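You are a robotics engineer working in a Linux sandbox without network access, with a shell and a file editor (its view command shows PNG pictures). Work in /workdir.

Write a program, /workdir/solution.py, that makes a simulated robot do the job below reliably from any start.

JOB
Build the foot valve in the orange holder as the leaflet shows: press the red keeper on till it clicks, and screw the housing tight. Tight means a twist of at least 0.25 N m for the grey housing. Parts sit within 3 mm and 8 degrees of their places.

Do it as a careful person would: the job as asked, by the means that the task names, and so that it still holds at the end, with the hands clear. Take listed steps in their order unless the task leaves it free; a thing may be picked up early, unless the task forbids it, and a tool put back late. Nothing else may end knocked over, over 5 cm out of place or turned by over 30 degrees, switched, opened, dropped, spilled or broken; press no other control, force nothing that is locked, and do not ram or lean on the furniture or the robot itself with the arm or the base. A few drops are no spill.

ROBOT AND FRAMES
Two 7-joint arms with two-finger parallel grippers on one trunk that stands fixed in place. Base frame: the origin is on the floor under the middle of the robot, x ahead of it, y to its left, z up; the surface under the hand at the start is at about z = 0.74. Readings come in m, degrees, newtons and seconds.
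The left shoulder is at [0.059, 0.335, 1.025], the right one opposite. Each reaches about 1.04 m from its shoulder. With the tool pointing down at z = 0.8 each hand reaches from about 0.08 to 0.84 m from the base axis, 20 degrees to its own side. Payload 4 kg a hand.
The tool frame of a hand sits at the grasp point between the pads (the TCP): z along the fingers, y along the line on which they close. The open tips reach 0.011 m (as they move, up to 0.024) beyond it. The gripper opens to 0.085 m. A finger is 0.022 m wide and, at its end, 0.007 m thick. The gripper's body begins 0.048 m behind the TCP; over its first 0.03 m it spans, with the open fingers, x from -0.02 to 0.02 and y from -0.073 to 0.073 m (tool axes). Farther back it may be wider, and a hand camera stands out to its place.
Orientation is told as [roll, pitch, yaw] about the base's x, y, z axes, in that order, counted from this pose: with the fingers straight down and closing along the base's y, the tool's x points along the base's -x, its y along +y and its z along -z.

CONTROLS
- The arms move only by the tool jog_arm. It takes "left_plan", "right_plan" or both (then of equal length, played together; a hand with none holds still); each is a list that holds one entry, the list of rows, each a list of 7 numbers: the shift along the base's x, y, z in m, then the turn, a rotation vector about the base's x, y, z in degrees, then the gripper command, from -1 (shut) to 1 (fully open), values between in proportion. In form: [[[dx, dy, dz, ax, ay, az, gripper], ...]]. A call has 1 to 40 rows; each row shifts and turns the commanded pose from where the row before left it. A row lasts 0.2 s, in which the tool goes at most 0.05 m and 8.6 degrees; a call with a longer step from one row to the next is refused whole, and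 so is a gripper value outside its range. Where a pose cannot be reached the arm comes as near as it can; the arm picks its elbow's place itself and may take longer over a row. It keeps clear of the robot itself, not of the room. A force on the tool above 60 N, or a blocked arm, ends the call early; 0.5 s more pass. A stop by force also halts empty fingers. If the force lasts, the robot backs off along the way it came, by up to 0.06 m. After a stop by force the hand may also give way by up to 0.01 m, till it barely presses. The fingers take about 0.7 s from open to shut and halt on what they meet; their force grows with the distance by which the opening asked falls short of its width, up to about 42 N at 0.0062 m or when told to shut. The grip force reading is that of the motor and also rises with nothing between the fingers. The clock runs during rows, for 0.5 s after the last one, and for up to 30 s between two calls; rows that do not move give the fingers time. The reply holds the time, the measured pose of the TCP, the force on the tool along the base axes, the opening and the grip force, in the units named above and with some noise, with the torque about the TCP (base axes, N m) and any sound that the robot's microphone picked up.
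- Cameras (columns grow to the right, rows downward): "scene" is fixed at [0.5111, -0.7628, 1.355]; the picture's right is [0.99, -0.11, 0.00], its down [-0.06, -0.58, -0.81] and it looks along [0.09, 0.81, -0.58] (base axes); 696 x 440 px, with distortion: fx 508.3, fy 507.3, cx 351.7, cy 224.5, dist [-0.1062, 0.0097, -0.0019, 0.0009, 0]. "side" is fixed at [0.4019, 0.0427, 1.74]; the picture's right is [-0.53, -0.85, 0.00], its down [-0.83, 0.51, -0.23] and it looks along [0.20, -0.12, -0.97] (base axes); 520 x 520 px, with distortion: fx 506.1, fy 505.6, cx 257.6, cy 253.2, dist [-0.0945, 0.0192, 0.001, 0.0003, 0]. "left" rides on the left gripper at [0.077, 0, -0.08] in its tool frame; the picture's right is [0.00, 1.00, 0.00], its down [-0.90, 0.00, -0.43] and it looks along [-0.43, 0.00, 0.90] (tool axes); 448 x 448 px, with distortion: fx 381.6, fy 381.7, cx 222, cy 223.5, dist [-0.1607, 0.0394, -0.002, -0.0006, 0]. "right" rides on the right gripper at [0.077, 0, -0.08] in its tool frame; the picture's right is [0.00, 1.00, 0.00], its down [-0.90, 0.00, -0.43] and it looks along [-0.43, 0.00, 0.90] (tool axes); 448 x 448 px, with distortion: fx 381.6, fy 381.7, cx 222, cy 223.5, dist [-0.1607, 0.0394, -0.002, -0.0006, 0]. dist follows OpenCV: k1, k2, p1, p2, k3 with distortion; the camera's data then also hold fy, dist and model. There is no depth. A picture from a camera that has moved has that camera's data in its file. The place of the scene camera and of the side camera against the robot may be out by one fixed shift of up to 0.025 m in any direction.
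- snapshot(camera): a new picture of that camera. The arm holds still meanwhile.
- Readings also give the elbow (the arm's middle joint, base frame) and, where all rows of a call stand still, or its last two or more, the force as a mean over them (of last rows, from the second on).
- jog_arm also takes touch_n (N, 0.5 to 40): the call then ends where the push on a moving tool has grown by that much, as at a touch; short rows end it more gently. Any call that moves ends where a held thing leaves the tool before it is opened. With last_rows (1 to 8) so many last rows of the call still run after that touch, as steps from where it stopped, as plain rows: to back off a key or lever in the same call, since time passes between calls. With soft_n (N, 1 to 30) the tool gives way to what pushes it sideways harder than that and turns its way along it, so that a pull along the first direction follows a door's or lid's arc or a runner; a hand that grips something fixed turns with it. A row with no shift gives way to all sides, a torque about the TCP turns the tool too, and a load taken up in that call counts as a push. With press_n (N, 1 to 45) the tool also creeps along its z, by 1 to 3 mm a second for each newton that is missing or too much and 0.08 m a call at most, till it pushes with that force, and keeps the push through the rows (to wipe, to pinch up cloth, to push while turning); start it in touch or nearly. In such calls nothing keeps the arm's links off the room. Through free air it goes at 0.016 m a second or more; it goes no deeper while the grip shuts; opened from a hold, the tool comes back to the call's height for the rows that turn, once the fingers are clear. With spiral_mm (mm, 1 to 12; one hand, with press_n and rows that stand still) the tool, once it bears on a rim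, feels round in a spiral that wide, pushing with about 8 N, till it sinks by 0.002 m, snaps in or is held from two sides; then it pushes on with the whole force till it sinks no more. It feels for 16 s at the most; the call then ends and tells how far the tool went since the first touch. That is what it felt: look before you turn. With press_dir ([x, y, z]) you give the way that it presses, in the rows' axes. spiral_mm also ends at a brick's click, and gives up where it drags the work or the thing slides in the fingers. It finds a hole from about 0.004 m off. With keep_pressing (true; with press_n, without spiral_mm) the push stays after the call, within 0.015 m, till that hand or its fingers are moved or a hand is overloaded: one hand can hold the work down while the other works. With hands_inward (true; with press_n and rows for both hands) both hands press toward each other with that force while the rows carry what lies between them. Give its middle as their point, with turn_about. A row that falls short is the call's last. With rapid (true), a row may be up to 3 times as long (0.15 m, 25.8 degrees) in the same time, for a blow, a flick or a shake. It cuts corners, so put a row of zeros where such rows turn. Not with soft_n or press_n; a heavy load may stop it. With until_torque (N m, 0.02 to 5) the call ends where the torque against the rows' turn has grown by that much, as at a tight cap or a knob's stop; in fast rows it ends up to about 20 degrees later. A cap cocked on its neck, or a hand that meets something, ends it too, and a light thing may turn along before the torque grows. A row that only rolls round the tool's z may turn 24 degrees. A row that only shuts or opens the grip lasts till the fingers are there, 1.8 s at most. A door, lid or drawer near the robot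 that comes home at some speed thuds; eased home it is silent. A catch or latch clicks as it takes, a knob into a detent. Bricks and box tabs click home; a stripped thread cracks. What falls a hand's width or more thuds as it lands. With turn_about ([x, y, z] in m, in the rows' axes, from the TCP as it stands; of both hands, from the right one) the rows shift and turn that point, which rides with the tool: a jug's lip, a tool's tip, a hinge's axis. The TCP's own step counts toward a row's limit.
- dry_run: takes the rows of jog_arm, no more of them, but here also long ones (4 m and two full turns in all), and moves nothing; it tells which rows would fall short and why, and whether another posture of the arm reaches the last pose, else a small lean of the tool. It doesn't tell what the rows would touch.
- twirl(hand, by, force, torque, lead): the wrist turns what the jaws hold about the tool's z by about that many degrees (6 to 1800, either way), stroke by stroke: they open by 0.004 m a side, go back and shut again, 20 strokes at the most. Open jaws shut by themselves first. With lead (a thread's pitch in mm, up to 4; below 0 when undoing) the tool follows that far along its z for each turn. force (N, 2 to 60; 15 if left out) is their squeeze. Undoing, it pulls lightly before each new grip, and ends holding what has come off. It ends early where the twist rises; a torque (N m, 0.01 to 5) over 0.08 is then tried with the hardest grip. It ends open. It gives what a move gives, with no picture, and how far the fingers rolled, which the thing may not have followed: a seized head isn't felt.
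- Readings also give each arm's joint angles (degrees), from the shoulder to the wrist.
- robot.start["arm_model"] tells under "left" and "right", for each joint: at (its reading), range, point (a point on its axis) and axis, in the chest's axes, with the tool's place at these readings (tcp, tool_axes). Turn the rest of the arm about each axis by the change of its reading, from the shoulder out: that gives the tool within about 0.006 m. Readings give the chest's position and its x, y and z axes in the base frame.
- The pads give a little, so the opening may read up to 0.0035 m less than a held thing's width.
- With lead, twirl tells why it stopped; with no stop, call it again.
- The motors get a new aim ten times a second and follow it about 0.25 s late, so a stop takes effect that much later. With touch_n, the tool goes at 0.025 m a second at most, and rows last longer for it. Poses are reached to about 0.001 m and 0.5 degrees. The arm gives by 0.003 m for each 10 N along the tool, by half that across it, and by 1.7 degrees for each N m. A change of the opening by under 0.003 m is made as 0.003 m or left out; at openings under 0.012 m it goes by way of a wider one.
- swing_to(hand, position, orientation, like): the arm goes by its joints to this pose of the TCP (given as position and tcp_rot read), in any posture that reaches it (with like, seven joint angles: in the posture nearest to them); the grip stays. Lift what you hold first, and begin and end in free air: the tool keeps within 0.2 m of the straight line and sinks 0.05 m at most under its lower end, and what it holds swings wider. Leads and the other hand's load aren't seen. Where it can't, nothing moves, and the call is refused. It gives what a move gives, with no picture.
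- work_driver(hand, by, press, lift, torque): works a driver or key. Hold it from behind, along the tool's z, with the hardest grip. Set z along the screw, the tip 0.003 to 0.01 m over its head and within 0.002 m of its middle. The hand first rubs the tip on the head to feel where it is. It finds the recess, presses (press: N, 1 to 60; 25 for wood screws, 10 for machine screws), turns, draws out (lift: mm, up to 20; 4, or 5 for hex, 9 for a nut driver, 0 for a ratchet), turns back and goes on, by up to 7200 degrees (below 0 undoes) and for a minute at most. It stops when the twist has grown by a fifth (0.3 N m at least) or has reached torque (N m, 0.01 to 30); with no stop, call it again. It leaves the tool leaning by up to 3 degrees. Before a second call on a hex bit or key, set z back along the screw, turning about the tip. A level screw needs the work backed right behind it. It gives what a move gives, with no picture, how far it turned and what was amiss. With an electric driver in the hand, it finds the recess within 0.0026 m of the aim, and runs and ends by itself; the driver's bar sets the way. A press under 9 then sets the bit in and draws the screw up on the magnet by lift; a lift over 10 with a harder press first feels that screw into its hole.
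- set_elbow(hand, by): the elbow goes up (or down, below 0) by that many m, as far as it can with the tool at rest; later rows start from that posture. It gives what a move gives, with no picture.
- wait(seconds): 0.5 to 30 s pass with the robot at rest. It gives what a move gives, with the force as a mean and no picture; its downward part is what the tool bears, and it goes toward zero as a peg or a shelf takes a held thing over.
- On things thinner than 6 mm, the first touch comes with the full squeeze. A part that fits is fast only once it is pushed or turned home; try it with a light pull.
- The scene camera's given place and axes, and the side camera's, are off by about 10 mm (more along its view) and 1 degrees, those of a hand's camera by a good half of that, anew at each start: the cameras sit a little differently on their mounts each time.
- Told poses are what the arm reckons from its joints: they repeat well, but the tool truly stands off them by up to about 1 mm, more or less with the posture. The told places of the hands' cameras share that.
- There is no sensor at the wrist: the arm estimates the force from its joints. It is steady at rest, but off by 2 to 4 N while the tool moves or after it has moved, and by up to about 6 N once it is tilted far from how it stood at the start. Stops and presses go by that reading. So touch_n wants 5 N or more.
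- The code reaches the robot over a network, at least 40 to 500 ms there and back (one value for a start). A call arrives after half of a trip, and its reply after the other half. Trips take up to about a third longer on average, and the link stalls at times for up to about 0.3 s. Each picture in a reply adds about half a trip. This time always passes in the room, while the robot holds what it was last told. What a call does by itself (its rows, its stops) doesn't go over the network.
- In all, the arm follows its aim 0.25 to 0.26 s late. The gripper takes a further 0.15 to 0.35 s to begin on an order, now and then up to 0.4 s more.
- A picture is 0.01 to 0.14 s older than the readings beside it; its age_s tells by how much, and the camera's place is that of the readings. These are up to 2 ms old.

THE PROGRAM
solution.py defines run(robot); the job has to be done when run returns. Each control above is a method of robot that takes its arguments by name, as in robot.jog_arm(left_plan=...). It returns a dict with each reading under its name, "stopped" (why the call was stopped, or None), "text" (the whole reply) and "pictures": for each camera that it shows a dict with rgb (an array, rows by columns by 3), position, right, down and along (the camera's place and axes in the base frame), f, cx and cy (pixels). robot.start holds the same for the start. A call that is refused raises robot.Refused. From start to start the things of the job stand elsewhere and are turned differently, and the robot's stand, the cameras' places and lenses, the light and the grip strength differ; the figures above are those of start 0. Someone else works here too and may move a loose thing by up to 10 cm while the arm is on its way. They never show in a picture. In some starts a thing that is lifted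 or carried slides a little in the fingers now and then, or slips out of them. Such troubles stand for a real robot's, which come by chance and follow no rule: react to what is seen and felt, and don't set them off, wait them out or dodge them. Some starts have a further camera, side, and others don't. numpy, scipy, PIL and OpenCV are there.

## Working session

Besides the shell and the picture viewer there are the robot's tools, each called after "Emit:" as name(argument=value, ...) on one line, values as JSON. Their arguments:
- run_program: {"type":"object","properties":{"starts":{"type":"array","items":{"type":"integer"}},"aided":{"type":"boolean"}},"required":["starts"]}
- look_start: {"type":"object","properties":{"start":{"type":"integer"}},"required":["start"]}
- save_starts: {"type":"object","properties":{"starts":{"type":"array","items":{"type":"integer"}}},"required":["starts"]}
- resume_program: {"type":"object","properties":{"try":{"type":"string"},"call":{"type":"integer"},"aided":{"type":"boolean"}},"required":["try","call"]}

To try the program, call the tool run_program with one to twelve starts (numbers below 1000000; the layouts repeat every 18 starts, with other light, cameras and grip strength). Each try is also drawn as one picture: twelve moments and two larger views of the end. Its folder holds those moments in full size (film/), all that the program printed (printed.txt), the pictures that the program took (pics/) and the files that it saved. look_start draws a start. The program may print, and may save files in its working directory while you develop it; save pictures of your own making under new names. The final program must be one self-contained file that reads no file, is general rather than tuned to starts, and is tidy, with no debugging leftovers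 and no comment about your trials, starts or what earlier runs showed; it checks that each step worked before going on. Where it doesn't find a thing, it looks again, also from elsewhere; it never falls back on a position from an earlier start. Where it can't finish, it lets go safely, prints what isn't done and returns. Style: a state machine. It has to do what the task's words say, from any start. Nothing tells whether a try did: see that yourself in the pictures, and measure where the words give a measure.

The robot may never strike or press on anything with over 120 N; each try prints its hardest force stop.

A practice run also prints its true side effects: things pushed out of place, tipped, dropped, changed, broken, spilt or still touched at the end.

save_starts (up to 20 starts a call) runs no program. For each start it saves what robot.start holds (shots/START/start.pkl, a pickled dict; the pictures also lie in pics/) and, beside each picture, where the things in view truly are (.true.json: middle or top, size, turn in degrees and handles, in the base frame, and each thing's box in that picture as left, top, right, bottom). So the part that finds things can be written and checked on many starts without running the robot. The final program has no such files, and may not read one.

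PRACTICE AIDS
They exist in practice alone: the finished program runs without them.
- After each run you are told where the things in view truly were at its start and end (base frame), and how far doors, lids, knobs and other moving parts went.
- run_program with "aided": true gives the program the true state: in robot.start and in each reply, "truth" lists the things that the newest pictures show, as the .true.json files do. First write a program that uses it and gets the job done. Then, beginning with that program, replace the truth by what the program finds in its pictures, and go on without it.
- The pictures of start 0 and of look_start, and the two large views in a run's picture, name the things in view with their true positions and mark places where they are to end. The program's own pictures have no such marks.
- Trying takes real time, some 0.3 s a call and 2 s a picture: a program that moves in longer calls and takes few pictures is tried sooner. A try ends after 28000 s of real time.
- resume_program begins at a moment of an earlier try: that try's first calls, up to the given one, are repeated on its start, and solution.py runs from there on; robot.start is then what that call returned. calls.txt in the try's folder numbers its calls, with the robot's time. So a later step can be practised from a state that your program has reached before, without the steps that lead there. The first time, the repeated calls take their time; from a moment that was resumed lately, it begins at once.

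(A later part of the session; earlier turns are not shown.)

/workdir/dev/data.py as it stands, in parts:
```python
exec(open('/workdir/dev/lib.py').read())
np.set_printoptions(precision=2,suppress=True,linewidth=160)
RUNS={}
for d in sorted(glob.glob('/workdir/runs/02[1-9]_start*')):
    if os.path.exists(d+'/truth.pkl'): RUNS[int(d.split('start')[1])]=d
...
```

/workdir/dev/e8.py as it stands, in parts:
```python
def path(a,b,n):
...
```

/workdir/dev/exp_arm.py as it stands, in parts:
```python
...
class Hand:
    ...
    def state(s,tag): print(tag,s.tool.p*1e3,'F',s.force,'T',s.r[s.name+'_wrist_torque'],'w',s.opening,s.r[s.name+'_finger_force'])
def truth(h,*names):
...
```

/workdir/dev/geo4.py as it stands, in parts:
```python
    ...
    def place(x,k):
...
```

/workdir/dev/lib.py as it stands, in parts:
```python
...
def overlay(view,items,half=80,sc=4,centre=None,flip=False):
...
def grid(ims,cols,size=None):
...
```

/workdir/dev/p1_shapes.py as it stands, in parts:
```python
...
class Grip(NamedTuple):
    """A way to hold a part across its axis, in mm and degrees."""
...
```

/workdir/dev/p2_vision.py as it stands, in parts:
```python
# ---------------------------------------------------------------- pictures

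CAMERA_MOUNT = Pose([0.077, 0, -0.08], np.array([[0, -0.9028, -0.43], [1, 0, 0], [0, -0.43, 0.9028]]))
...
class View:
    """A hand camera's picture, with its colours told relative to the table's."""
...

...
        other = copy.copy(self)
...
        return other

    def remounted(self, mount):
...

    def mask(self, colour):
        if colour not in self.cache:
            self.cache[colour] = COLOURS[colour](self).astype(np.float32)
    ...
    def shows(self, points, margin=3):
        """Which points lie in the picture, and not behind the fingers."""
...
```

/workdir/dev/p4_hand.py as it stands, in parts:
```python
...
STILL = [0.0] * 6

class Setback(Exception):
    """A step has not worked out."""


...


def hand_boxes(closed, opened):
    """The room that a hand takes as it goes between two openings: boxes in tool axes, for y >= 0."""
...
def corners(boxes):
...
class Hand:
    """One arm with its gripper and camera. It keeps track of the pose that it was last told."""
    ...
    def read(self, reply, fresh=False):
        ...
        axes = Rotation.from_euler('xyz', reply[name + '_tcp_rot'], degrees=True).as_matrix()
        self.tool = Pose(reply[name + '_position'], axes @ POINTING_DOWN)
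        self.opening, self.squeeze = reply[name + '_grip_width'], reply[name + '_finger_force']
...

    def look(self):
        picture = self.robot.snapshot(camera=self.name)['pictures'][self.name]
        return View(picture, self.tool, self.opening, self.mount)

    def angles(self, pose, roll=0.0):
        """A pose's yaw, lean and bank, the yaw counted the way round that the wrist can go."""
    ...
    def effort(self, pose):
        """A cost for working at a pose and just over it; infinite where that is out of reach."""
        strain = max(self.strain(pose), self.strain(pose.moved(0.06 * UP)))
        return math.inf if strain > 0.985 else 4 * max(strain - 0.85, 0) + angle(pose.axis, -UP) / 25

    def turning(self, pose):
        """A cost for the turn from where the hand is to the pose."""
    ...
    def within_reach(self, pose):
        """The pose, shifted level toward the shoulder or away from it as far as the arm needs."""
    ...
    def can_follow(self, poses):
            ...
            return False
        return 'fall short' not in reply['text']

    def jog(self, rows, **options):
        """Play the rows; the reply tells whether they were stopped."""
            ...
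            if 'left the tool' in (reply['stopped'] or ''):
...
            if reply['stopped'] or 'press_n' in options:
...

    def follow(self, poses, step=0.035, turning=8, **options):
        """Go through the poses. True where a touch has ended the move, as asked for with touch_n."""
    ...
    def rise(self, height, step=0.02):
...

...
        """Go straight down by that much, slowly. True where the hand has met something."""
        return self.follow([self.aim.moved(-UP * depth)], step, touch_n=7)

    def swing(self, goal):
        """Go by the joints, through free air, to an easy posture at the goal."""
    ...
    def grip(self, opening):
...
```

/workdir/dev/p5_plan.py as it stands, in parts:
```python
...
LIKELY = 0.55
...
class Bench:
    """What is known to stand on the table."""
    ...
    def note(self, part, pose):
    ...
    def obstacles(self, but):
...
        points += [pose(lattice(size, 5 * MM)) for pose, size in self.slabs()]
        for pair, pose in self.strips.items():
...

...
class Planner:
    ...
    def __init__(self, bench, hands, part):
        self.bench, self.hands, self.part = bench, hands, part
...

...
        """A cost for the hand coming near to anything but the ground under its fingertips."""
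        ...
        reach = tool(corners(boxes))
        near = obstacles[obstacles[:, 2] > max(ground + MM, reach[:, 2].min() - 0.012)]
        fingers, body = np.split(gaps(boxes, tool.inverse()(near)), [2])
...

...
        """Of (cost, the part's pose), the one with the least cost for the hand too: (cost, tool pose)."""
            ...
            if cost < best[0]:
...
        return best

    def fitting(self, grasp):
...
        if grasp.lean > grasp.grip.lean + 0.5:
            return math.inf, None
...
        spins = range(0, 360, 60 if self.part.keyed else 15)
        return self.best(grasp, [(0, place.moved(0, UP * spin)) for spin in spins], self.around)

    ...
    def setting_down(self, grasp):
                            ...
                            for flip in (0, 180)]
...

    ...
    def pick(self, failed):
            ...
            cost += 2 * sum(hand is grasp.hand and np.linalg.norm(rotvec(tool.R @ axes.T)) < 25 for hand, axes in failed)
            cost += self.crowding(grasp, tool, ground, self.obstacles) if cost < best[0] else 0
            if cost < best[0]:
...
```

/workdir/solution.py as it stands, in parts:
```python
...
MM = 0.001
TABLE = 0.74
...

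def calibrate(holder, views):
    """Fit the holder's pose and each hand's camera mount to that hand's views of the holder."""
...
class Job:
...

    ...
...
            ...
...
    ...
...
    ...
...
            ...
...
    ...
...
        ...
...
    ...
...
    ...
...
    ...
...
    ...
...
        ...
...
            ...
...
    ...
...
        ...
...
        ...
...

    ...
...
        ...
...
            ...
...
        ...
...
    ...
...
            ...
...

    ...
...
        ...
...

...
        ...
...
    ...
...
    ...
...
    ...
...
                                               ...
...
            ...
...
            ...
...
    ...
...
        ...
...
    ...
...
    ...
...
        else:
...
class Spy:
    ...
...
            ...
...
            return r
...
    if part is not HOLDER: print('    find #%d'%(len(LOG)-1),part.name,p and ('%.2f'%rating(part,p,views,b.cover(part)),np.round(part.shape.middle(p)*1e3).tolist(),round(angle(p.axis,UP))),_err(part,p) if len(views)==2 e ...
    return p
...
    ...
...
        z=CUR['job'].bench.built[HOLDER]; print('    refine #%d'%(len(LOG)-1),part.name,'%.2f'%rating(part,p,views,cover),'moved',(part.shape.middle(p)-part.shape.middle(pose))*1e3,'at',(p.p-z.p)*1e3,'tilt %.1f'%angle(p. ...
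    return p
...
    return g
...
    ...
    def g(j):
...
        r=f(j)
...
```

```bash
cd /workdir; python - <<'E'
p='dev/p5_plan.py'; s=open(p).read()
s=s.replace('''        """Points on everything but one loose part and the bobbin under it."""
        points = [pose(part.shape.skin) for part, pose in self.cover(but)]
''','''        """Points on everything but the valve, one loose part and the bobbin under that."""
        points = [pose(part.shape.skin) for part, pose in self.cover(but) if part is HOLDER or part in self.loose]
''')
s=s.replace('''        self.obstacles = bench.obstacles(part)

    def crowding(self, grasp, tool, ground):''','''        self.around = bench.obstacles(part)
        self.obstacles = np.vstack([self.around] + [at(other.shape.skin) for other, at in bench.built.items()])

    def crowding(self, grasp, tool, ground, obstacles):''')
s=s.replace("near = self.obstacles[self.obstacles[:, 2] >","near = obstacles[obstacles[:, 2] >")
s=s.replace("def best(self, grasp, options, ground):","def best(self, grasp, options, obstacles):")
s=s.replace("best = min(best, (cost + self.crowding(grasp, tool, ground), tool), key=lambda item: item[0])","best = min(best, (cost + self.crowding(grasp, tool, TABLE, obstacles), tool), key=lambda item: item[0])")
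s=s.replace('''        """The best tool pose that brings the held part to its entry."""''','''        """The best tool pose that engages the held part in its place."""''')
s=s.replace('''        entry = self.bench.place_of(self.part, max(self.part.fit.entry, self.part.fit.engaged) + 12)
''','''        place = self.bench.place_of(self.part, self.part.fit.engaged)
''')
s=s.replace("[(0, entry.moved(0, UP * spin)) for spin in spins], TABLE)","[(0, place.moved(0, UP * spin)) for spin in spins], self.around)")
s=s.replace("return self.best(grasp, options, TABLE)","return self.best(grasp, options, self.obstacles)")
s=s.replace("cost += self.crowding(grasp, tool, ground) if","cost += self.crowding(grasp, tool, ground, self.obstacles) if")
s=s.replace("[:40:4]","[:42:6]")
s=s.replace("self.strain(pose.moved(0.05 * UP))","self.strain(pose.moved(0.06 * UP))")
open(p,'w').write(s)
p='dev/p4_hand.py'; s=open(p).read()
s=s.replace("self.strain(pose.moved(0.05 * UP))","self.strain(pose.moved(0.06 * UP))")
s=s.replace('''class Setback(Exception):
    """A step has not worked out."""
''','''class Setback(Exception):
    """A step has not worked out."""


class Slipped(Setback):
    """The held part has left the fingers."""
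''')
s=s.replace("raise Setback('it slipped from the fingers')","raise Slipped('it slipped from the fingers')")
open(p,'w').write(s)
E
cat > dev/p6_job.py <<'E'
# ---------------------------------------------------------------- the job

SQUEEZE = 4.5 * MM                # how far under a part's width the fingers are told to go
PRESSES = (28, 38, 45)            # N on the keeper, till it clicks
TORQUE, THREAD_PITCH = 0.4, 2.0
PROBES = ((0, 0), (0, 0), (1, 0), (-1, 0), (0, 1), (0, -1), (2, 0), (-2, 0))
MOST_SETBACKS = 10


class State(Enum):
    SURVEY = auto()
    CALIBRATE = auto()
    TAKE_STOCK = auto()
    LOCATE = auto()
    PICK = auto()
    SET_DOWN = auto()
    INSERT = auto()
    SCREW = auto()
    INSPECT = auto()
    CLICK = auto()
    NEXT_PART = auto()
    RECOVER = auto()
    FINISH = auto()
    END = auto()


class Job:
    """The state machine. Each state is the method of its name, which returns the next state."""

    def __init__(self, robot):
        self.robot, self.bench = robot, Bench()
        self.hands = [Hand(robot, name) for name in ('left', 'right')]
        self.todo = list(PARTS)
        self.state, self.surveys, self.views = State.SURVEY, 0, []
        self.grasp = None
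        self.setbacks, self.misses, self.failed = 0, 0, []

    @property
    def part(self):
        return self.todo[0]

    def run(self):
        while self.state is not State.END:
            try:
                self.state = getattr(self, self.state.name.lower())()
            except (Setback, self.robot.Refused) as setback:
                self.state = self.after(setback)

    def after(self, setback):
        if self.state is State.FINISH:
            return State.END
        print(f'Setback with the {self.part.name}: {setback}')
        if isinstance(setback, Slipped) and self.grasp:
            self.lose_sight(self.grasp.hand.tool(self.grasp.hold.p))
        self.setbacks += 1
        return State.RECOVER if self.setbacks <= MOST_SETBACKS else State.FINISH

    # ------------------------------------------------------------ moving and looking

    def load(self, hand):
        """Points, in tool axes, that bound the hand and what it holds."""
        points = corners(hand_boxes(min(hand.asked, hand.opening), max(hand.asked, hand.opening)))
        if self.grasp and self.grasp.hand is hand:
            return np.vstack([points, self.grasp.hold(self.part.shape.skin)])
        return points

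    def route(self, hand, goal):
        load = self.load(hand)
        return hand.route(hand.aim, goal, lambda pose: self.bench.aloft(pose, load))

    def go(self, hand, goal):
        """Go to the goal over everything, by way of a fresh posture if the arm can't do so as it is."""
        step = 0.035 if not self.grasp else 0.012 if self.part is O_RING else 0.025
        poses = self.route(hand, goal)
        if not hand.can_follow(poses):
            hand.follow([poses[0]], step)
            hand.rise(max(0, hand.home.p[2] - hand.aim.p[2]), step)
            hand.swing(hand.home)
            poses = self.route(hand, goal)
            if not hand.can_follow(poses):
                raise Setback(f'the {hand.name} arm does not reach')
        hand.follow(poses, step)

    def travel(self, hand, goal):
        for other in self.hands:
            if other is not hand and np.linalg.norm(other.aim.p - other.home.p) > 0.02:
                self.go(other, other.home)
        self.go(hand, goal)

    def vantage(self, hands, point, distance, used=()):
        """A hand and a pose from which its camera sees the point, in another way than from the used ones."""
        options, cover = [], [item for item in self.bench.cover()
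                              if np.linalg.norm((item[0].shape.middle(item[1]) - point)[:2]) > 0.02]
        for hand, yaw, lean in itertools.product(hands, range(0, 360, 30), (25, 10, 0, -15, -30)):
            pose = tool_pose(point, yaw, lean)
            camera = pose @ hand.mount
            pose = pose.moved(point - distance * camera.axis - camera.p)
            lift = self.bench.aloft(pose, self.load(hand)).p - pose.p
            pose = pose.moved(camera.axis * lift[2] / camera.axis[2])
            strain = max(hand.strain(pose), 0.8)
            if strain < 0.95 and self.bench.before_leaflet(pose(self.load(hand))) > 0.02:
                novelty = min([2] + [min(1, angle(camera.axis, (other @ hand.mount).axis) / 35)
                                     + min(1, np.linalg.norm(rotvec(pose.R @ other.R.T)) / 120) for other in used])
                cost = (2 * strain + abs(lean) / 100 + hand.turning(pose) + np.linalg.norm(pose.p - hand.aim.p)
                        + hidden(point[None], pose(hand.mount.p), cover)[0] - novelty)
                options.append((cost, hand, pose))
        if not options:
            raise Setback('there is no way to look at it')
        return min(options, key=lambda item: item[0])[1:]

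    def study(self, point, distance, used=()):
        """Two views of the point from places side by side."""
        hand, pose = self.vantage(self.hands, point, distance, used)
        self.travel(hand, pose)
        first = hand.look()
        sides = [pose.moved(side * 0.38 * distance * pose.R[:, 1]) for side in (1, -1)]
        self.go(hand, hand.within_reach(self.bench.aloft(min(sides, key=hand.strain), self.load(hand))))
        return [first, hand.look()]

    def lose_sight(self, place):
        """Nothing is held any more; the part is thought to be somewhere about the place."""
        self.grasp = None
        self.bench.loose[self.part] = self.part.shape.resting(place, TABLE)

    def check_hold(self, view):
        """See how the part sits between the fingers."""
        score, hold = in_hand(self.part, self.grasp.hold, self.grasp.grip, view)
        if score < LIKELY:
            raise Setback('it is not seen between the fingers')
        self.grasp = self.grasp._replace(hold=hold)

    def let_go(self):
        """Open the fingers and lift them clear; the part's pose as it was let go."""
        grasp, self.grasp = self.grasp, None
        pose = grasp.hand.tool @ grasp.hold
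        grasp.hand.grip(grasp.opening)
        self.lift_clear(grasp.hand)
        return pose

    def lift_clear(self, hand):
        clear = self.bench.aloft(hand.aim, self.load(hand))
        hand.rise(0.015, 5 * MM)
        hand.rise(max(0, clear.p[2] - hand.aim.p[2]), 0.012)

    # ------------------------------------------------------------ getting to know the bench

    def survey(self):
        """Photograph the whole table; each further time from somewhat other places."""
        shift = np.array([(0, 0, 0), (-0.03, -0.06, -0.03), (0.02, 0.05, 0.03)][self.surveys % 3])
        for hand in self.hands if not self.surveys else ():
            hand.swing(hand.home)
        self.surveys, self.views = self.surveys + 1, []
        for hand in self.hands:
            for x, y in ((0.44, 0.33), (0.67, 0.33), (0.67, 0.1), (0.44, 0.1)):
                self.travel(hand, hand.within_reach(tool_pose([x, hand.side * y, 1.0] + shift, 180, -25)))
                self.views.append((hand, hand.look()))
        return State.TAKE_STOCK if self.bench.built else State.CALIBRATE

    def calibrate(self):
        """Find the holder, and from several views of it how each camera really sits on its hand."""
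        views = [view for hand, view in self.views]
        self.bench.leaflet = find_leaflet(views)
        sighted = [(rating(HOLDER, pose, [view]), pose) for view in views if (pose := self.bench.find(HOLDER, [view]))]
        if not sighted:
            raise Setback('the holder is not found')
        holder = max(sighted, key=lambda item: item[0])[1]
        own = {hand: [view for owner, view in self.views if owner is hand] for hand in self.hands}
        for hand in self.hands:
            used = []
            for distance in (0.19, 0.19, 0.26, 0.19, 0.26):
                used.append(self.vantage([hand], holder.p, distance, used)[1])
                self.travel(hand, used[-1])
                own[hand].append(hand.look())
        holder, mounts = calibrate(holder, list(own.values()))
        for hand, mount in zip(self.hands, mounts):
            hand.mount = mount
            if rating(HOLDER, holder, [view.remounted(mount) for view in own[hand]]) < LIKELY:
                raise Setback(f'the {hand.name} camera does not agree on where the holder is')
        self.bench.built[HOLDER] = holder
        return State.TAKE_STOCK

    def take_stock(self):
        """Find the loose parts in the survey's pictures, the big ones first."""
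        views = [view.remounted(hand.mount) for hand, view in self.views]
        self.bench.loose.clear()
        for part in sorted(self.todo, key=lambda part: -part.shape.bulk):
            if pose := self.bench.find(part, views):
                self.bench.note(part, pose)
        if self.part not in self.bench.loose:
            raise Setback('it is not found')
        return State.LOCATE

    def locate(self):
        """Look closely at the part, and farther round if it is not where it was."""
        part, bench = self.part, self.bench
        if part not in bench.loose:
            return State.SURVEY
        point, used = part.shape.middle(bench.loose[part]), []
        for distance in (0.21, 0.3, 0.21, 0.21):
            views = self.study(point, distance, used)
            pose = bench.find(part, views)
            if not pose and distance > 0.21:
                break
            used = [] if pose else [views[0].tool]
            if pose:
                bench.note(part, pose)
                point, former = part.shape.middle(pose), point
                if distance == 0.21 and np.linalg.norm(point - former) < 0.02:
                    return State.PICK
        bench.refuted.append((part, point))
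        del bench.loose[part]
        raise Setback('it is not where it seemed to be')

    # ------------------------------------------------------------ handling a part

    def pick(self):
        part, bench = self.part, self.bench
        rest, grasp = bench.loose[part], Planner(bench, self.hands, part).pick(self.failed)
        if not grasp:
            raise Setback('there is no way to take it')
        hand, tool = grasp.hand, grasp.tool(rest)
        self.failed.append((hand, tool.R))
        hand.grip(grasp.opening)
        height = rest(part.shape.skin)[:, 2].max() + 0.02 - tool(self.load(hand))[:, 2].min()
        self.travel(hand, hand.within_reach(tool.moved(UP * height)))
        view = hand.look()
        score, seen = confirm(part, Trace(view, part, rest).search(2 * MM, UP)[1], [view], bench.cover(part))
        if score < 0.8 * LIKELY or np.linalg.norm(part.shape.middle(seen) - part.shape.middle(rest)) > 5 * MM:
            self.failed.pop()
            raise Setback('it has moved')
        tool = grasp.tool(seen if angle(seen.axis, rest.axis) < 20 else rest)
        hand.follow([tool.moved(UP * (height - 0.012))], 0.01)
        if hand.sink(height - 0.012) and hand.tool.p[2] > tool.p[2] + 2 * MM:
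            raise Setback('the fingers met something on the way to it')
        self.close_on(grasp)
        self.grasp = grasp._replace(hold=hand.tool.inverse() @ seen if angle(seen.axis, rest.axis) < 20 else grasp.hold)
        self.grasp.hold.p[1] -= self.grasp.hold(UP * grasp.grip.height * MM)[1]
        del bench.loose[part]
        self.lift_clear(hand)
        self.check_hold(hand.look())
        self.failed.pop()
        self.misses = 0
        return State.INSERT

    def close_on(self, grasp):
        hand, width = grasp.hand, grasp.grip.width * MM
        hand.grip(width - (3.5 * MM if self.part is O_RING else SQUEEZE))
        if self.part is O_RING:
            self.ease_grip(hand)
        elif not -3 * MM < hand.opening - width < 2 * MM:
            hand.grip(grasp.opening)
            raise Setback(f'the fingers closed to {hand.opening / MM:.0f} mm')

    @staticmethod
    def ease_grip(hand):
        """Find the opening at which the fingers just hold the ring, so that it stays round."""
        touching = hand.opening
        asked = touching - 0.4 * MM
        for _ in range(14):
            hand.grip(touching + 4 * MM)
            hand.grip(asked)
            if 0.3 <= hand.squeeze <= 0.9:
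                return
            asked += math.copysign(0.1 * MM, hand.squeeze - 0.6)
        hand.grip(touching + 0.012)
        raise Setback('no light hold on it is found')

    def set_down(self):
        """Put the held part on a clear spot, from where it can be taken anew."""
        hand, part = self.grasp.hand, self.part
        tool = Planner(self.bench, self.hands, part).setting_down(self.grasp)[1]
        if not tool:
            raise Setback('there is no way to put it down')
        goal = tool @ self.grasp.hold
        self.travel(hand, tool.moved(0.03 * UP))
        self.check_hold(hand.look())
        held = hand.tool @ self.grasp.hold
        tool = self.grasp.tool(Pose(goal.p, align(held.axis, goal.axis) @ held.R))
        hand.follow([tool.moved(8 * MM * UP)], 0.01)
        hand.sink(0.014)
        self.bench.loose[part] = goal
        self.let_go()
        return State.LOCATE

    def lookout(self, tool):
        """A pose over the fitting pose from which the camera sees both the held part and its place."""
        hand, part, base = self.grasp.hand, self.part, self.part.fit.base
        points = self.bench.built[base](base.shape.skin)
        points = points[points[:, 2] > points[:, 2].max() - 8 * MM]
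        tool = tool.moved(UP * max(0, self.bench.aloft(tool, self.load(hand)).p[2] - tool.p[2]))
        across = tool.R[:, 1]
        poses = [hand.within_reach(tool.moved(ahead * cross(UP, across) + aside * across))
                 for ahead, aside in itertools.product((0, -0.015, -0.03, -0.045, 0.03), (0, 0.03, -0.03))]

        def merit(pose):
            view = self.views[0][1].placed(pose, hand.opening, hand.mount)
            seen = view.shows(points) & ~hidden(points, view.camera.p, [(part, pose @ self.grasp.hold)])
            return seen.mean() - 4 * np.linalg.norm(pose.p - tool.p)

        return max(poses, key=merit)

    def insert(self):
        """Hold the part over its place, measure the one against the other, and lower it in."""
        hand, part, bench, fit = self.grasp.hand, self.part, self.bench, self.part.fit
        tool = Planner(bench, self.hands, part).fitting(self.grasp)[1]
        if not tool or self.misses == len(PROBES):
            return State.SET_DOWN
        self.travel(hand, self.lookout(tool))
        view = hand.look()
        self.check_hold(view)
        held, known = hand.tool @ self.grasp.hold, bench.built[fit.base]
        base = refine(fit.base, known, [view], bench.cover(fit.base) + [(part, held)], place=1.5, height=0.3,
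                      tilt=1 if fit.base is SEAT else 0.01)
        entry = base @ known.inverse() @ bench.place_of(part, fit.entry)
        axes = align(held.axis, UP) @ held.R
        if part.keyed:
            axes = turn(UP, wrap(heading(entry.R[:, 0]) - heading(axes[:, 0]), 60)) @ axes
        ahead, aside = np.array(PROBES[self.misses]) * MM
        across = hand.tool.R[:, 1]
        tool = self.grasp.tool(Pose(entry.p + ahead * cross(UP, across) + aside * across, axes))
        over = tool.moved(UP * (hand.aim.p[2] - tool.p[2]))
        start = max(5 * MM, 3 * MM + (tool @ self.grasp.hold).p[2] - tool(self.load(hand))[:, 2].min())
        hand.follow([hand.within_reach(over), tool.moved(UP * start)], 0.01)
        hand.sink(start + (fit.entry - fit.home + 3) * MM, step=2 * MM)
        if (hand.tool @ self.grasp.hold).p[2] > bench.place_of(part, fit.engaged).p[2]:
            self.misses += 1
            self.lift_clear(hand)
            return State.INSERT
        if part is HOUSING:
            return State.SCREW
        bench.built[part] = bench.place_of(part, fit.home)
        self.let_go()
        return State.INSPECT

    def screw(self):
        """Turn the housing down its thread till it resists with the full torque, twice over."""
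        hand, tight = self.grasp.hand, 0
        self.bench.built[HOUSING] = self.bench.place_of(HOUSING, HOUSING.fit.entry)
        grasp, self.grasp = self.grasp, None
        for _ in range(6):
            reply = hand.read(self.robot.twirl(hand=hand.name, by=1080, force=25, torque=TORQUE,
                                               lead=THREAD_PITCH), fresh=True)
            tight = tight + 1 if 'rose to the torque' in (reply['stopped'] or '') else 0
            if tight == 2:
                break
        hand.asked = max(hand.opening, grasp.opening)
        self.lift_clear(hand)
        if tight < 2:
            self.lose_sight(self.bench.built.pop(HOUSING).p)
            raise Setback('it does not get tight')
        return State.INSPECT

    def inspect(self):
        """See that the part sits in its place."""
        part, bench, fit = self.part, self.bench, self.part.fit
        views = self.study(part.shape.middle(bench.place_of(part, fit.home)), 0.19)
        cover = bench.cover(part)
        guess = max((bench.place_of(part, height) for height in np.arange(fit.home, fit.entry + 2, 2)),
                    key=lambda pose: rating(part, pose, views, cover, MM))
        pose = refine(part, guess, views, cover, place=1, height=1.5, tilt=2)
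        high = (pose.p[2] - bench.place_of(part, fit.home).p[2]) / MM
        if rating(part, pose, views, cover) < LIKELY or high > 2.5:
            self.lose_sight(bench.built.pop(part).p)
            raise Setback('it does not sit in its place')
        bench.built[part] = pose
        return State.CLICK if part is KEEPER else State.NEXT_PART

    def click(self):
        """Press the keeper home with the shut fingertips."""
        top = self.bench.built[KEEPER](UP * KEEPER.shape.height)
        tools = [tool_pose(top + UP * fingertip(0), yaw) for yaw in range(0, 360, 30)]
        hand, tool = min(itertools.product(self.hands, tools),
                         key=lambda item: item[0].effort(item[1]) + item[0].turning(item[1]) + item[0].strain(item[1]))
        hand.grip(0)
        self.travel(hand, tool.moved(8 * MM * UP))
        hand.sink(0.014, step=2 * MM)
        clicked = any(hand.jog([STILL] * 8, press_n=force).get('heard') for force in PRESSES)
        self.lift_clear(hand)
        if not clicked:
            raise Setback('it does not click')
        return State.NEXT_PART

    def next_part(self):
        self.todo.pop(0)
        self.setbacks, self.failed = 0, []
        return State.LOCATE if self.todo else State.FINISH

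    # ------------------------------------------------------------ trouble, and the end

    def recover(self):
        """Get the hands clear, and take the work up where things now stand."""
        for hand in self.hands:
            if self.bench.aloft(hand.aim, self.load(hand)).p[2] > hand.aim.p[2] + 5 * MM:
                self.lift_clear(hand)
        if self.grasp:
            hand = self.grasp.hand
            if hand.opening > hand.asked + 1.5 * MM:
                return State.SET_DOWN if self.setbacks % 2 == 0 else State.INSERT
            self.lose_sight(hand.tool(self.grasp.hold.p))
        if self.part in self.bench.built:
            return State.INSPECT
        return State.LOCATE

    def finish(self):
        """Leave nothing in the hands, move them away and tell how far the job has got."""
        if self.todo:
            print('Not done: ' + ', '.join(part.name for part in self.todo))
        else:
            print('The foot valve is built: the keeper has clicked and the housing is tight.')
        if self.grasp:
            self.set_down()
        for hand in self.hands:
            self.go(hand, hand.home)
        return State.END


def run(robot):
    Job(robot).run()
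E
python - <<'E'
p='/workdir/dev/p4_hand.py'; s=open(p).read()
s=s.replace('''    def sink(self, depth, touch=7):''','''    def sink(self, depth, step=3 * MM):''').replace("3 * MM, touch_n=touch)","step, touch_n=7)")
open(p,'w').write(s)
p='/workdir/dev/p2_vision.py'; s=open(p).read()
s=s.replace('''    def remounted(self, mount):
        other = copy.copy(self)
        other.mount = mount
        return other
''','''    def placed(self, tool, opening, mount):
        other = copy.copy(self)
        other.tool, other.opening, other.mount = tool, opening, mount
        return other

    def remounted(self, mount):
        return self.placed(self.tool, self.opening, mount)
''')
open(p,'w').write(s)
E
cat > dev/hooks.py <<'E'


# ======================= dev hooks
import pickle, time, traceback
np.set_printoptions(precision=1,suppress=True,linewidth=200)
LOG=[]; CUR={'job':None,'calls':0,'t':0,'truth':{}}
def _tag():
    j=CUR['job']; return (j.part.name if j.todo else '-')+'/'+j.state.name
class Spy:
    def __init__(s,r): s.r=r; s.start=r.start; s.Refused=r.Refused
    def __getattr__(s,n):
        def call(**k):
            r=getattr(s.r,n)(**k); CUR['calls']+=1; CUR['t']=r.get('time',CUR['t']); CUR['last']=r
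            if n=='snapshot': CUR['pic']=r['pictures'][k['camera']]; CUR['truth']={t['name']:t for t in r.get('truth',[])}
            if r.get('heard'): print('    heard',r['heard'])
            if r.get('stopped') and 'as much as was asked' not in r['stopped']: print('    stop:',r['stopped'][:200])
            if n=='dry_run' and 'fall short' in r['text']: print('    dry:',r['text'][:260].replace('\n',' '))
            if n=='twirl': print('    twirl',r.get('fingers rolled'),r[k['hand']+'_position'])
            return r
        return call
def _true(part):
    for n,t in CUR['truth'].items():
        if n.endswith(part.name): return t
def _err(part,pose):
    t=_true(part)
    return '' if not t or pose is None else 'err %s tilt %.0f/%s'%((part.shape.middle(pose)-t['centre'])*1e3,angle(pose.axis,UP),t['tilt'])
_look=Hand.look
def look(h):
    v=_look(h); j=CUR['job']; p=dict(CUR['pic'])
    LOG.append((_tag(),h.name,p,(h.tool.p,h.tool.R),h.opening,(h.mount.p,h.mount.R),CUR['truth'],
      {k:{a.name:(b.p,b.R) for a,b in d.items()} for k,d in(('built',j.bench.built),('loose',j.bench.loose))},j.grasp and (j.grasp.hold.p,j.grasp.hold.R,j.grasp.grip[:])))
    return v
Hand.look=look
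_sink=Hand.sink
def sink(h,depth,**k):
    z=h.aim.p.copy(); r=_sink(h,depth,**k); j=CUR['job']
    print('    sink',r,'went %.1f of %.1f'%((z[2]-h.tool.p[2])*1e3,depth*1e3),'side',(h.tool.p-z)[:2]*1e3,'bottom %.1f'%((h.tool@j.grasp.hold).p[2]*1e3-750) if j.grasp else '','F',h.force); return r
Hand.sink=sink
_inh=in_hand
def in_hand(part,hold,grip,view):
    s,h=_inh(part,hold,grip,view); g=UP*grip.height*MM
    print('    in-hand #%d %.2f'%(len(LOG)-1,s),(h(g)-hold(g))*1e3,rotvec(h.R@hold.R.T),_err(part,view.tool@h)); return s,h
_find=Bench.find
def find(b,part,views):
    p=_find(b,part,views)
    if part is not HOLDER: print('    find #%d'%(len(LOG)-1),part.name,p and ('%.2f'%rating(part,p,views,b.cover(part)),np.round(part.shape.middle(p)*1e3).tolist(),round(angle(p.axis,UP))),_err(part,p) if len(views)==2 else '')
    return p
Bench.find=find
_refine=refine
def refine(part,pose,views,cover=(),**k):
    p=_refine(part,pose,views,cover,**k)
    if 'place' in k:
        z=CUR['job'].bench.built[HOLDER]; print('    refine #%d'%(len(LOG)-1),part.name,'%.2f'%rating(part,p,views,cover),'moved',(part.shape.middle(p)-part.shape.middle(pose))*1e3,'at',(p.p-z.p)*1e3,'tilt %.1f'%angle(p.axis,UP),_err(part,p))
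    return p
_pick=Planner.pick
def pick(P,failed):
    g=_pick(P,failed)
    if g: print('    plan',g.hand.name,'w',g.grip.width,'open %.0f'%(g.opening*1e3),g.hand.angles(g.tool(P.bench.loose[P.part])),'phi %.0f'%g.lean)
    return g
Planner.pick=pick
_close=Job.close_on
def close_on(j,g):
    c=CUR['calls']; _close(j,g); print('    closed %.1f force %.1f calls %d'%(g.hand.opening*1e3,g.hand.squeeze,CUR['calls']-c))
Job.close_on=close_on
def _wrap(name):
    f=getattr(Job,name)
    def g(j):
        print('%s call %d t %.0f cpu %.0f'%(_tag(),CUR['calls'],CUR['t'],time.process_time()),flush=True)
        pickle.dump((j.bench,j.todo) and {'calls':CUR['calls']},open('/dev/null','wb'))
        r=f(j)
        if name=='calibrate': print('    holder',j.bench.built[HOLDER].p*1e3,*[np.r_[(h.mount.p-CAMERA_MOUNT.p)*1e3,rotvec(h.mount.R@CAMERA_MOUNT.R.T)] for h in j.hands])
        return r
    setattr(Job,name,g)
for _s in State:
    if _s is not State.END: _wrap(_s.name.lower())
def run(robot):
    j=CUR['job']=Job(Spy(robot))
    try: j.run()
    except Exception: print('CRASH',traceback.format_exc())
    finally:
        for l in LOG: l[2]['rgb']=cv2.imencode('.png',np.ascontiguousarray(l[2]['rgb']))[1]
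        pickle.dump(LOG,open('log.pkl','wb'))
E
sed -i '/pickle.dump((j.bench/d' dev/hooks.py
cat > dev/mk.sh <<'E'
#!/bin/sh
cd /workdir; if [ "$1" = final ]; then cat dev/p[0-9]*.py > solution.py; else cat dev/p[0-9]*.py dev/hooks.py > solution.py; fi; python -c "import solution" && rm -rf __pycache__
E
chmod +x dev/mk.sh; dev/mk.sh
```

```text
(no output)
```

Emit:
run_program(starts=[3], aided=true)

```text
start 3: the program ran to its end; ended at 494 s after 376 calls; force stops 0; side effects: none; picture: runs/024_start3/film.png
truly, at the start (base frame, m): blue strainer middle [0.586, 0.196, 0.769], turned -28.0 degrees; stemmed seat middle [0.503, -0.214, 0.764], turned 127.0 degrees; rubber disc middle [0.694, 0.212, 0.761], turned -93.0 degrees; brass flange middle [0.65, -0.085, 0.764], turned -127.0 degrees; steel spring middle [0.615, -0.278, 0.747], turned 53.0 degrees; black o-ring middle [0.698, 0.287, 0.761], turned -93.0 degrees; red keeper middle [0.584, -0.173, 0.764], turned -127.0 degrees; grey housing middle [0.442, -0.075, 0.766], turned -173.0 degrees; long bobbin strip middle [0.617, -0.129, 0.751], turned -127.0 degrees; short bobbin strip middle [0.696, 0.25, 0.751], turned -93.0 degrees; foot valve leaflet middle [0.86, 0.003, 0.873], turned -92.0 degrees
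truly, at the end (base frame, m): blue strainer middle [0.568, 0.05, 0.779], turned -30.0 degrees; stemmed seat middle [0.568, 0.05, 0.826], turned 120.0 degrees; rubber disc middle [0.569, 0.05, 0.816], turned -98.0 degrees; brass flange middle [0.569, 0.05, 0.824], turned -134.0 degrees; steel spring middle [0.568, 0.05, 0.836], turned 59.0 degrees; black o-ring middle [0.698, 0.287, 0.761], turned -93.0 degrees; red keeper middle [0.568, 0.05, 0.85], turned -127.0 degrees; grey housing middle [0.442, -0.075, 0.766], turned -173.0 degrees; short bobbin strip middle [0.696, 0.25, 0.751], turned -93.0 degrees
 sink True went 10.5 of 12.0 side [ 0.1 -0.3] bottom 94.6 F [ 2.   0.7 -0.8]
keeper/INSPECT call 279 t 380 cpu 37
    refine #64 keeper 1.54 moved [ 0.1 -0.7 -0.4] at [ 0.6  0.2 95.6] tilt 0.8 err [ 0.2  0.3 -0.6] tilt 1/0
keeper/CLICK call 285 t 382 cpu 37
    sink True went 7.9 of 14.0 side [ 1.2 -0.2]  F [-1.7  0.8  1.2]
    heard snap
Setback with the keeper: the left arm was held up
keeper/RECOVER call 293 t 399 cpu 37
Setback with the keeper: the left arm was held up
keeper/RECOVER call 294 t 400 cpu 37
keeper/INSPECT call 296 t 402 cpu 37
    refine #66 keeper 1.50 moved [ 0.9 -0.8 -1. ] at [ 1.4 -0.  95. ] tilt 0.4 err [ 0.   0.2 -0.3] tilt 0/0
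keeper/CLICK call 302 t 405 cpu 37
Setback with the keeper: the left arm was held up
keeper/RECOVER call 306 t 410 cpu 37
Setback with the keeper: the left arm was held up
keeper/RECOVER call 307 t 412 cpu 37
keeper/INSPECT call 309 t 414 cpu 37
    refine #68 keeper 1.49 moved [ 0.6 -0.6 -1.3] at [ 1.2  0.2 94.7] tilt 0.1 err [-0.3  0.3 -0.5] tilt 0/0
keeper/CLICK call 315 t 417 cpu 38
    sink True went 7.9 of 14.0 side [ 0.  -0.2]  F [-1.4  1.1  0.8]
Setback with the keeper: the left arm was held up
keeper/RECOVER call 323 t 430 cpu 38
Setback with the keeper: the left arm was held up
keeper/RECOVER call 324 t 431 cpu 38
keeper/INSPECT call 326 t 434 cpu 38
    refine #70 keeper 1.49 moved [ 0.7 -1.2 -1.3] at [ 1.3 -0.4 94.7] tilt 0.4 err [-0.1 -0.2 -0.6] tilt 0/0
keeper/CLICK call 332 t 437 cpu 38
    sink True went 7.7 of 14.0 side [ 0.5 -0.4]  F [-0.1  0.1  2. ]
Setback with the keeper: the left arm was held up
keeper/RECOVER call 340 t 450 cpu 38
Setback with the keeper: the left arm was held up
keeper/RECOVER call 341 t 451 cpu 38
keeper/INSPECT call 343 t 454 cpu 38
    refine #72 keeper 1.49 moved [ 0.4 -1.1 -1.4] at [ 0.9 -0.3 94.6] tilt 0.6 err [-0.5 -0.1 -0.7] tilt 1/0
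keeper/CLICK call 349 t 456 cpu 38
    sink True went 7.8 of 14.0 side [ 0.9 -0.3]  F [1.  1.2 0.9]
Setback with the keeper: the left arm was held up
keeper/RECOVER call 357 t 470 cpu 38
Setback with the keeper: the left arm was held up
keeper/RECOVER call 358 t 471 cpu 38
keeper/INSPECT call 360 t 473 cpu 38
    refine #74 keeper 1.50 moved [-0.2 -0.7 -1.8] at [ 0.4  0.1 94.2] tilt 0.2 err [-0.   0.2 -1. ] tilt 0/0
keeper/CLICK call 366 t 476 cpu 38
    sink True went 7.4 of 14.0 side [0.1 0.2]  F [0.2 0.8 0.6]
Setback with the keeper: the left arm was held up
keeper/FINISH call 374 t 490 cpu 38
Not done: keeper, o-ring, housing
```

```bash
cd /workdir; head -95 runs/024_start3/printed.txt | cut -c1-190; sed -n 284,308p runs/024_start3/calls.txt | cut -c1-250
```

```text
strainer/SURVEY call 0 t 0 cpu 0
strainer/CALIBRATE call 28 t 37 cpu 1
    holder [567.5  50.2 750. ] [ 1.2  2.6 -1.4  0.1 -0.8 -0.5] [-1.5 -1.2  5.7  0.2 -0.2 -0. ]
strainer/TAKE_STOCK call 62 t 91 cpu 3
    find #17 housing ('1.36', [441.0, -74.0, 766.0], 90) 
    find #17 strainer ('1.83', [586.0, 196.0, 769.0], 0) 
    find #17 seat ('1.38', [502.0, -212.0, 764.0], 0) 
    find #17 o-ring ('1.29', [697.0, 287.0, 761.0], 0) 
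    find #17 disc ('1.46', [694.0, 213.0, 761.0], 0) 
    find #17 flange ('1.66', [649.0, -85.0, 764.0], 0) 
    find #17 keeper ('1.56', [582.0, -172.0, 764.0], 0) 
    find #17 spring ('1.09', [614.0, -276.0, 747.0], 0) 
strainer/LOCATE call 62 t 91 cpu 24
    find #19 strainer ('1.67', [586.0, 196.0, 769.0], 0) err [-0.5 -0.4 -0.2] tilt 0/0
strainer/PICK call 70 t 124 cpu 26
    plan left w 40.6 open 59 [182.3   0.   -0. ] phi 0
    sink False went 15.9 of 15.3 side [-0.6  1.2]  F [-1.4  1.2 -1.2]
    closed 40.5 force 19.0 calls 1
    in-hand #21 1.54 [0.  0.2 0.1] [ 0.1 -0.1  0.2] err [-0.1 -0.2 -0.5] tilt 0/0
strainer/INSERT call 80 t 138 cpu 27
    in-hand #22 1.57 [-0.  0.  0.] [0.  0.  0.1] err [-0.9 -0.3 -0.2] tilt 0/0
    refine #22 holder 1.50 moved [ 0.2 -0.1  0.3] at [ 0.2 -0.1  0.3] tilt 0.0 
    sink False went 15.4 of 18.0 side [-0.3  0.6] bottom -0.0 F [-0.3  1.8  2.4]
strainer/INSPECT call 88 t 152 cpu 27
    refine #24 strainer 1.75 moved [0.5 0.7 0.7] at [0.7 0.8 0.7] tilt 0.5 err [-0.  -0.2  0.5] tilt 1/0
strainer/NEXT_PART call 94 t 155 cpu 28
seat/LOCATE call 94 t 155 cpu 28
    find #26 seat ('1.25', [502.0, -214.0, 764.0], 0) err [-1.4  0.  -0.1] tilt 0/0
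seat/PICK call 102 t 163 cpu 29
    plan right w 6 open 24 [180.   0.  -0.] phi 0
    sink False went 27.2 of 28.4 side [1.  0.3]  F [0.9 2.7 0.5]
    closed 6.0 force 30.8 calls 1
    in-hand #28 0.96 [0.2 0.1 0.2] [-0.1 -0.2  0. ] err [-1.2  0.2 -0.2] tilt 0/0
seat/INSERT call 112 t 177 cpu 29
    in-hand #29 1.12 [ 0.3  0.  -0.5] [ 0.  -0.4  0. ] err [-0.3 -0.1  0.2] tilt 0/0
    refine #29 strainer 1.57 moved [-0.5 -0.4 -0.3] at [0.1 0.5 0.4] tilt 0.5 err [-0.6 -0.5  0.2] tilt 1/0
    sink False went 10.6 of 14.0 side [0.4 0.5] bottom 52.2 F [0.8 1.9 3.8]
seat/INSPECT call 120 t 190 cpu 29
    refine #31 seat 1.48 moved [0.2 0.4 0. ] at [ 0.4  1.1 52. ] tilt 0.5 err [ 0.   0.1 -0.1] tilt 1/0
seat/NEXT_PART call 126 t 193 cpu 30
disc/LOCATE call 126 t 193 cpu 30
    find #33 disc ('1.39', [694.0, 212.0, 761.0], 0) err [-0.3  0.2  0.1] tilt 0/0
disc/PICK call 134 t 202 cpu 30
    plan left w 32 open 50 [240.  -0.  -0.] phi 0
    sink False went 11.9 of 11.9 side [0.5 0. ]  F [-0.3  1.9  0.5]
    closed 31.3 force 9.2 calls 1
    in-hand #35 1.41 [-1.2  0.2  1.8] [-0.5  0.7  0. ] err [-0.6 -0.8 -2.5] tilt 1/1
disc/INSERT call 144 t 216 cpu 31
    in-hand #36 1.27 [ 0.3  0.  -0.5] [-0.   0.3  0. ] err [-0.6 -1.  -1.5] tilt 0/0
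    refine #36 seat 1.09 moved [ 0.3 -0.3  0. ] at [ 0.6  0.6 52. ] tilt 0.4 err [ 0.3 -0.2 -0.1] tilt 0/0
    sink True went 7.9 of 44.0 side [ 0.2 -0.9] bottom 97.1 F [-0.4  0.2 -0.7]
disc/INSERT call 151 t 225 cpu 31
    in-hand #37 1.29 [ 0.1 -0.  -0.3] [ 0.1  0.1 -0. ] err [-0.8 -0.6 -1.8] tilt 0/1
    refine #37 seat 1.08 moved [ 0.8 -0.2  0. ] at [ 1.1  0.6 52.1] tilt 0.5 err [-0.2 -0.1 -0.1] tilt 1/0
    sink True went 7.6 of 44.0 side [-0.1 -0. ] bottom 97.4 F [ 1.   0.2 -1.2]
disc/INSERT call 158 t 233 cpu 31
    in-hand #38 1.28 [-0.1 -0.  -0.1] [ 0.2 -0.6 -0. ] err [-0.5 -0.8 -1.1] tilt 1/1
    refine #38 seat 1.05 moved [ 0.4 -0.3  0.1] at [ 0.9  0.5 52.1] tilt 0.2 err [-0.5 -0.2 -0.1] tilt 0/0
    sink True went 6.5 of 44.0 side [0.4 0.1] bottom 98.4 F [-0.8  1.9 -0.5]
disc/INSERT call 165 t 240 cpu 31
    in-hand #39 1.28 [-0.  0.  0.] [ 0.1 -0.5 -0. ] err [-0.9 -0.8 -1.4] tilt 1/1
    refine #39 seat 1.11 moved [ 0.4 -0.5  0.1] at [ 0.8  0.3 52.1] tilt 0.5 err [-0.5 -0.4 -0.1] tilt 1/0
    sink False went 40.6 of 44.0 side [ 0.6 -0.4] bottom 64.4 F [-1.6  1.   4.2]
disc/INSPECT call 173 t 254 cpu 31
    refine #41 disc 1.29 moved [ 1.  -0.6  0. ] at [ 1.4  0.5 64. ] tilt 1.5 err [-0.  -0.4  0.2] tilt 2/0
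disc/NEXT_PART call 179 t 257 cpu 32
flange/LOCATE call 179 t 257 cpu 32
    find #43 flange ('1.66', [650.0, -85.0, 764.0], 0) err [-0.3 -0.  -0. ] tilt 0/0
flange/PICK call 185 t 261 cpu 33
    plan right w 13.8 open 32 [195.   0.   0.] phi 0
    sink False went 14.0 of 13.3 side [ 0.5 -0.2]  F [2.5 2.3 0. ]
    closed 13.9 force 19.2 calls 1
    in-hand #45 1.88 [ 0.6  0.1 -0. ] [ 0.1 -0.2 -0. ] err [-0.  -0.2  0.8] tilt 0/0
flange/INSERT call 197 t 282 cpu 33
    in-hand #46 1.90 [ 0.1  0.  -0.1] [ 0.1 -0.3 -0. ] err [ 0.2 -0.4  0. ] tilt 1/0
    refine #46 seat 1.10 moved [ 0.1 -1.   0.1] at [ 0.5 -0.1 52.1] tilt 0.4 err [-0.8 -0.9 -0.1] tilt 0/0
    sink True went 35.7 of 39.0 side [0.5 0.8] bottom 69.3 F [1.3 1.  1.5]
flange/INSPECT call 205 t 296 cpu 34
    refine #48 flange 1.66 moved [ 0.4 -0.1 -0.2] at [ 0.7  0.9 68.8] tilt 0.9 err [-0.6  0.  -0.2] tilt 1/0
flange/NEXT_PART call 211 t 299 cpu 34
spring/LOCATE call 211 t 299 cpu 34
    find #50 spring ('1.15', [614.0, -277.0, 747.0], 0) err [-0.6  1.1  0.3] tilt 0/0
spring/PICK call 217 t 304 cpu 35
    plan right w 12 open 30 [180.   0.  -0.] phi 0
    sink False went 18.7 of 18.8 side [ 0.2 -0.4]  F [1.7 1.9 0. ]
    closed 12.4 force 19.8 calls 1
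    in-hand #52 1.39 [-2.7  0.3  3.1] [ 0.1 -1.1  0. ] err [-3.4 -0.7 -2.9] tilt 1/0
spring/INSERT call 227 t 318 cpu 35
    in-hand #53 1.45 [-0.1  0.1  0.2] [0.  0.3 0. ] err [-3.  -0.9 -4.2] tilt 0/1
    refine #53 seat 1.13 moved [ 0.  -0.9  0. ] at [ 0.4  0.  52. ] tilt 0.4 err [-0.9 -0.8 -0.1] tilt 0/0
    sink True went 8.8 of 29.0 side [ 1.2 -0.2] bottom 96.2 F [2.  1.2 0. ]
spring/INSERT call 234 t 328 cpu 35
    in-hand #54 1.19 [-2.3 -0.2  1.9] [-0.2 -1.  -0. ] err [-5.2 -0.8 -5.7] tilt 1/10
    refine #54 seat 1.17 moved [ 0.2 -0.7  0. ] at [ 0.6  0.3 52. ] tilt 0.2 err [-0.8 -0.6 -0.1] tilt 0/0
    sink True went 12.9 of 29.0 side [ 0.2 -0.1] bottom 92.1 F [2.5 1.3 0.5]
284 382.3 s jog_arm
285 382.4 s snapshot
286 384.7 s jog_arm
287 384.8 s dry_run
288 388.7 s jog_arm
289 388.8 s dry_run
290 392.8 s jog_arm
291 395.1 s jog_arm
292 397.2 s jog_arm
293 398.6 s jog_arm
294 399.9 s jog_arm
295 401.3 s jog_arm
296 402.1 s jog_arm
297 402.2 s dry_run
298 403.4 s jog_arm
299 403.4 s snapshot
300 403.8 s dry_run
301 405.1 s jog_arm
302 405.2 s snapshot
303 406.7 s jog_arm
304 406.8 s dry_run
305 408.4 s jog_arm
306 410.5 s jog_arm
307 411.9 s jog_arm
308 413.3 s jog_arm
```

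```bash
cd /workdir; sed -n 95,112p runs/024_start3/printed.txt | cut -c1-170; cat > dev/logs.py <<'E'
exec(open('/workdir/dev/lib.py').read())
np.set_printoptions(precision=2,suppress=True,linewidth=180)
N={p.name:p for p in PARTS+(HOLDER,)}
class Shot:
    def __init__(s,l,run,k):
        s.tag,s.hand,s._p,s._t,s.opening,s._m,s.truth,w,g=l; s.run,s.k=run,k
        s.part=N.get(s.tag.split('/')[0]); s.state=s.tag.split('/')[1]; s.tool=Pose(*s._t)
        s.built={N[n]:Pose(*p) for n,p in w['built'].items()}; s.loose={N[n]:Pose(*p) for n,p in w['loose'].items()}
        s.hold=g and Pose(g[0],g[1]); s.grip=g and Grip(*g[2])
    @functools.cached_property
    def view(s): return View(dict(s._p,rgb=cv2.imdecode(s._p['rgb'],1)),s.tool,s.opening,Pose(*s._m))
    def true(s,part=None):
        for n,t in s.truth.items():
            if n.endswith((part or s.part).name): return t
    def bench(s):
        b=Bench(); b.built=dict(s.built)
        for p,at in s.loose.items(): b.note(p,at)
        return b
def shots(run):
    d=glob.glob('/workdir/runs/'+run)[0]
    return [Shot(l,os.path.basename(d),k) for k,l in enumerate(pickle.load(open(d+'/log.pkl','rb')))]
def runs(pat): return sorted(os.path.basename(os.path.dirname(f)) for f in glob.glob('/workdir/runs/'+pat+'/log.pkl'))
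def label(im,t): cv2.putText(im,t,(3,14),0,.45,(255,0,0),1); return im
E
cat > /tmp/g.py <<'E'
exec(open('dev/logs.py').read())
S=shots('024_start3'); ims=[]
for k in (21,28,35,36,45,52,53,54):
    s=S[k]; ims.append(label(overlay(s.view,[(s.part.shape,s.tool@s.hold)],90,2),str(k)))
cv2.imwrite('/tmp/a.png',grid(ims,4))
E
python /tmp/g.py
```

```text
    sink True went 12.9 of 29.0 side [ 0.2 -0.1] bottom 92.1 F [2.5 1.3 0.5]
spring/INSERT call 241 t 336 cpu 35
    in-hand #55 0.75 [ 2.5 -0.2 -0.2] [-0.1 -2.9 -0. ] err [-3.1 -0.  -6.2] tilt 3/19
    refine #55 seat 1.13 moved [ 0.4 -0.7  0. ] at [ 0.8  0.3 52. ] tilt 0.3 err [-0.6 -0.6 -0.1] tilt 0/0
    sink False went 28.2 of 29.0 side [-0.7  0.3] bottom 76.9 F [2.1 1.8 1. ]
spring/INSPECT call 249 t 347 cpu 36
    refine #57 spring 1.29 moved [ 0.1 -0.2 -1.3] at [ 0.5  0.7 79.7] tilt 0.8 err [ 0.1 -0.1  0.9] tilt 1/0
spring/NEXT_PART call 255 t 350 cpu 36
keeper/LOCATE call 255 t 350 cpu 36
    find #59 keeper ('1.55', [583.0, -172.0, 764.0], 0) err [-0.6  0.6 -0.2] tilt 0/0
keeper/PICK call 261 t 354 cpu 36
    plan right w 17.8 open 36 [195.   0.  -0.] phi 0
    sink False went 17.4 of 17.3 side [ 0.3 -0.2]  F [2.  1.7 0.9]
    closed 17.7 force 19.5 calls 1
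    in-hand #61 1.05 [-0.8  0.1  1.1] [ 0.   2.1 -0. ] err [-1.1 -0.1 -1.8] tilt 2/0
keeper/INSERT call 271 t 368 cpu 37
    in-hand #62 0.98 [ 0.1  0.  -0.1] [ 0. -0. -0.] err [-0.3 -0.3 -1.1] tilt 0/2
    refine #62 seat 0.72 moved [-0.5 -0.6  0.1] at [ 0.1  0.5 52.1] tilt 0.5 err [-0.4 -0.5 -0.1] tilt 0/0
```

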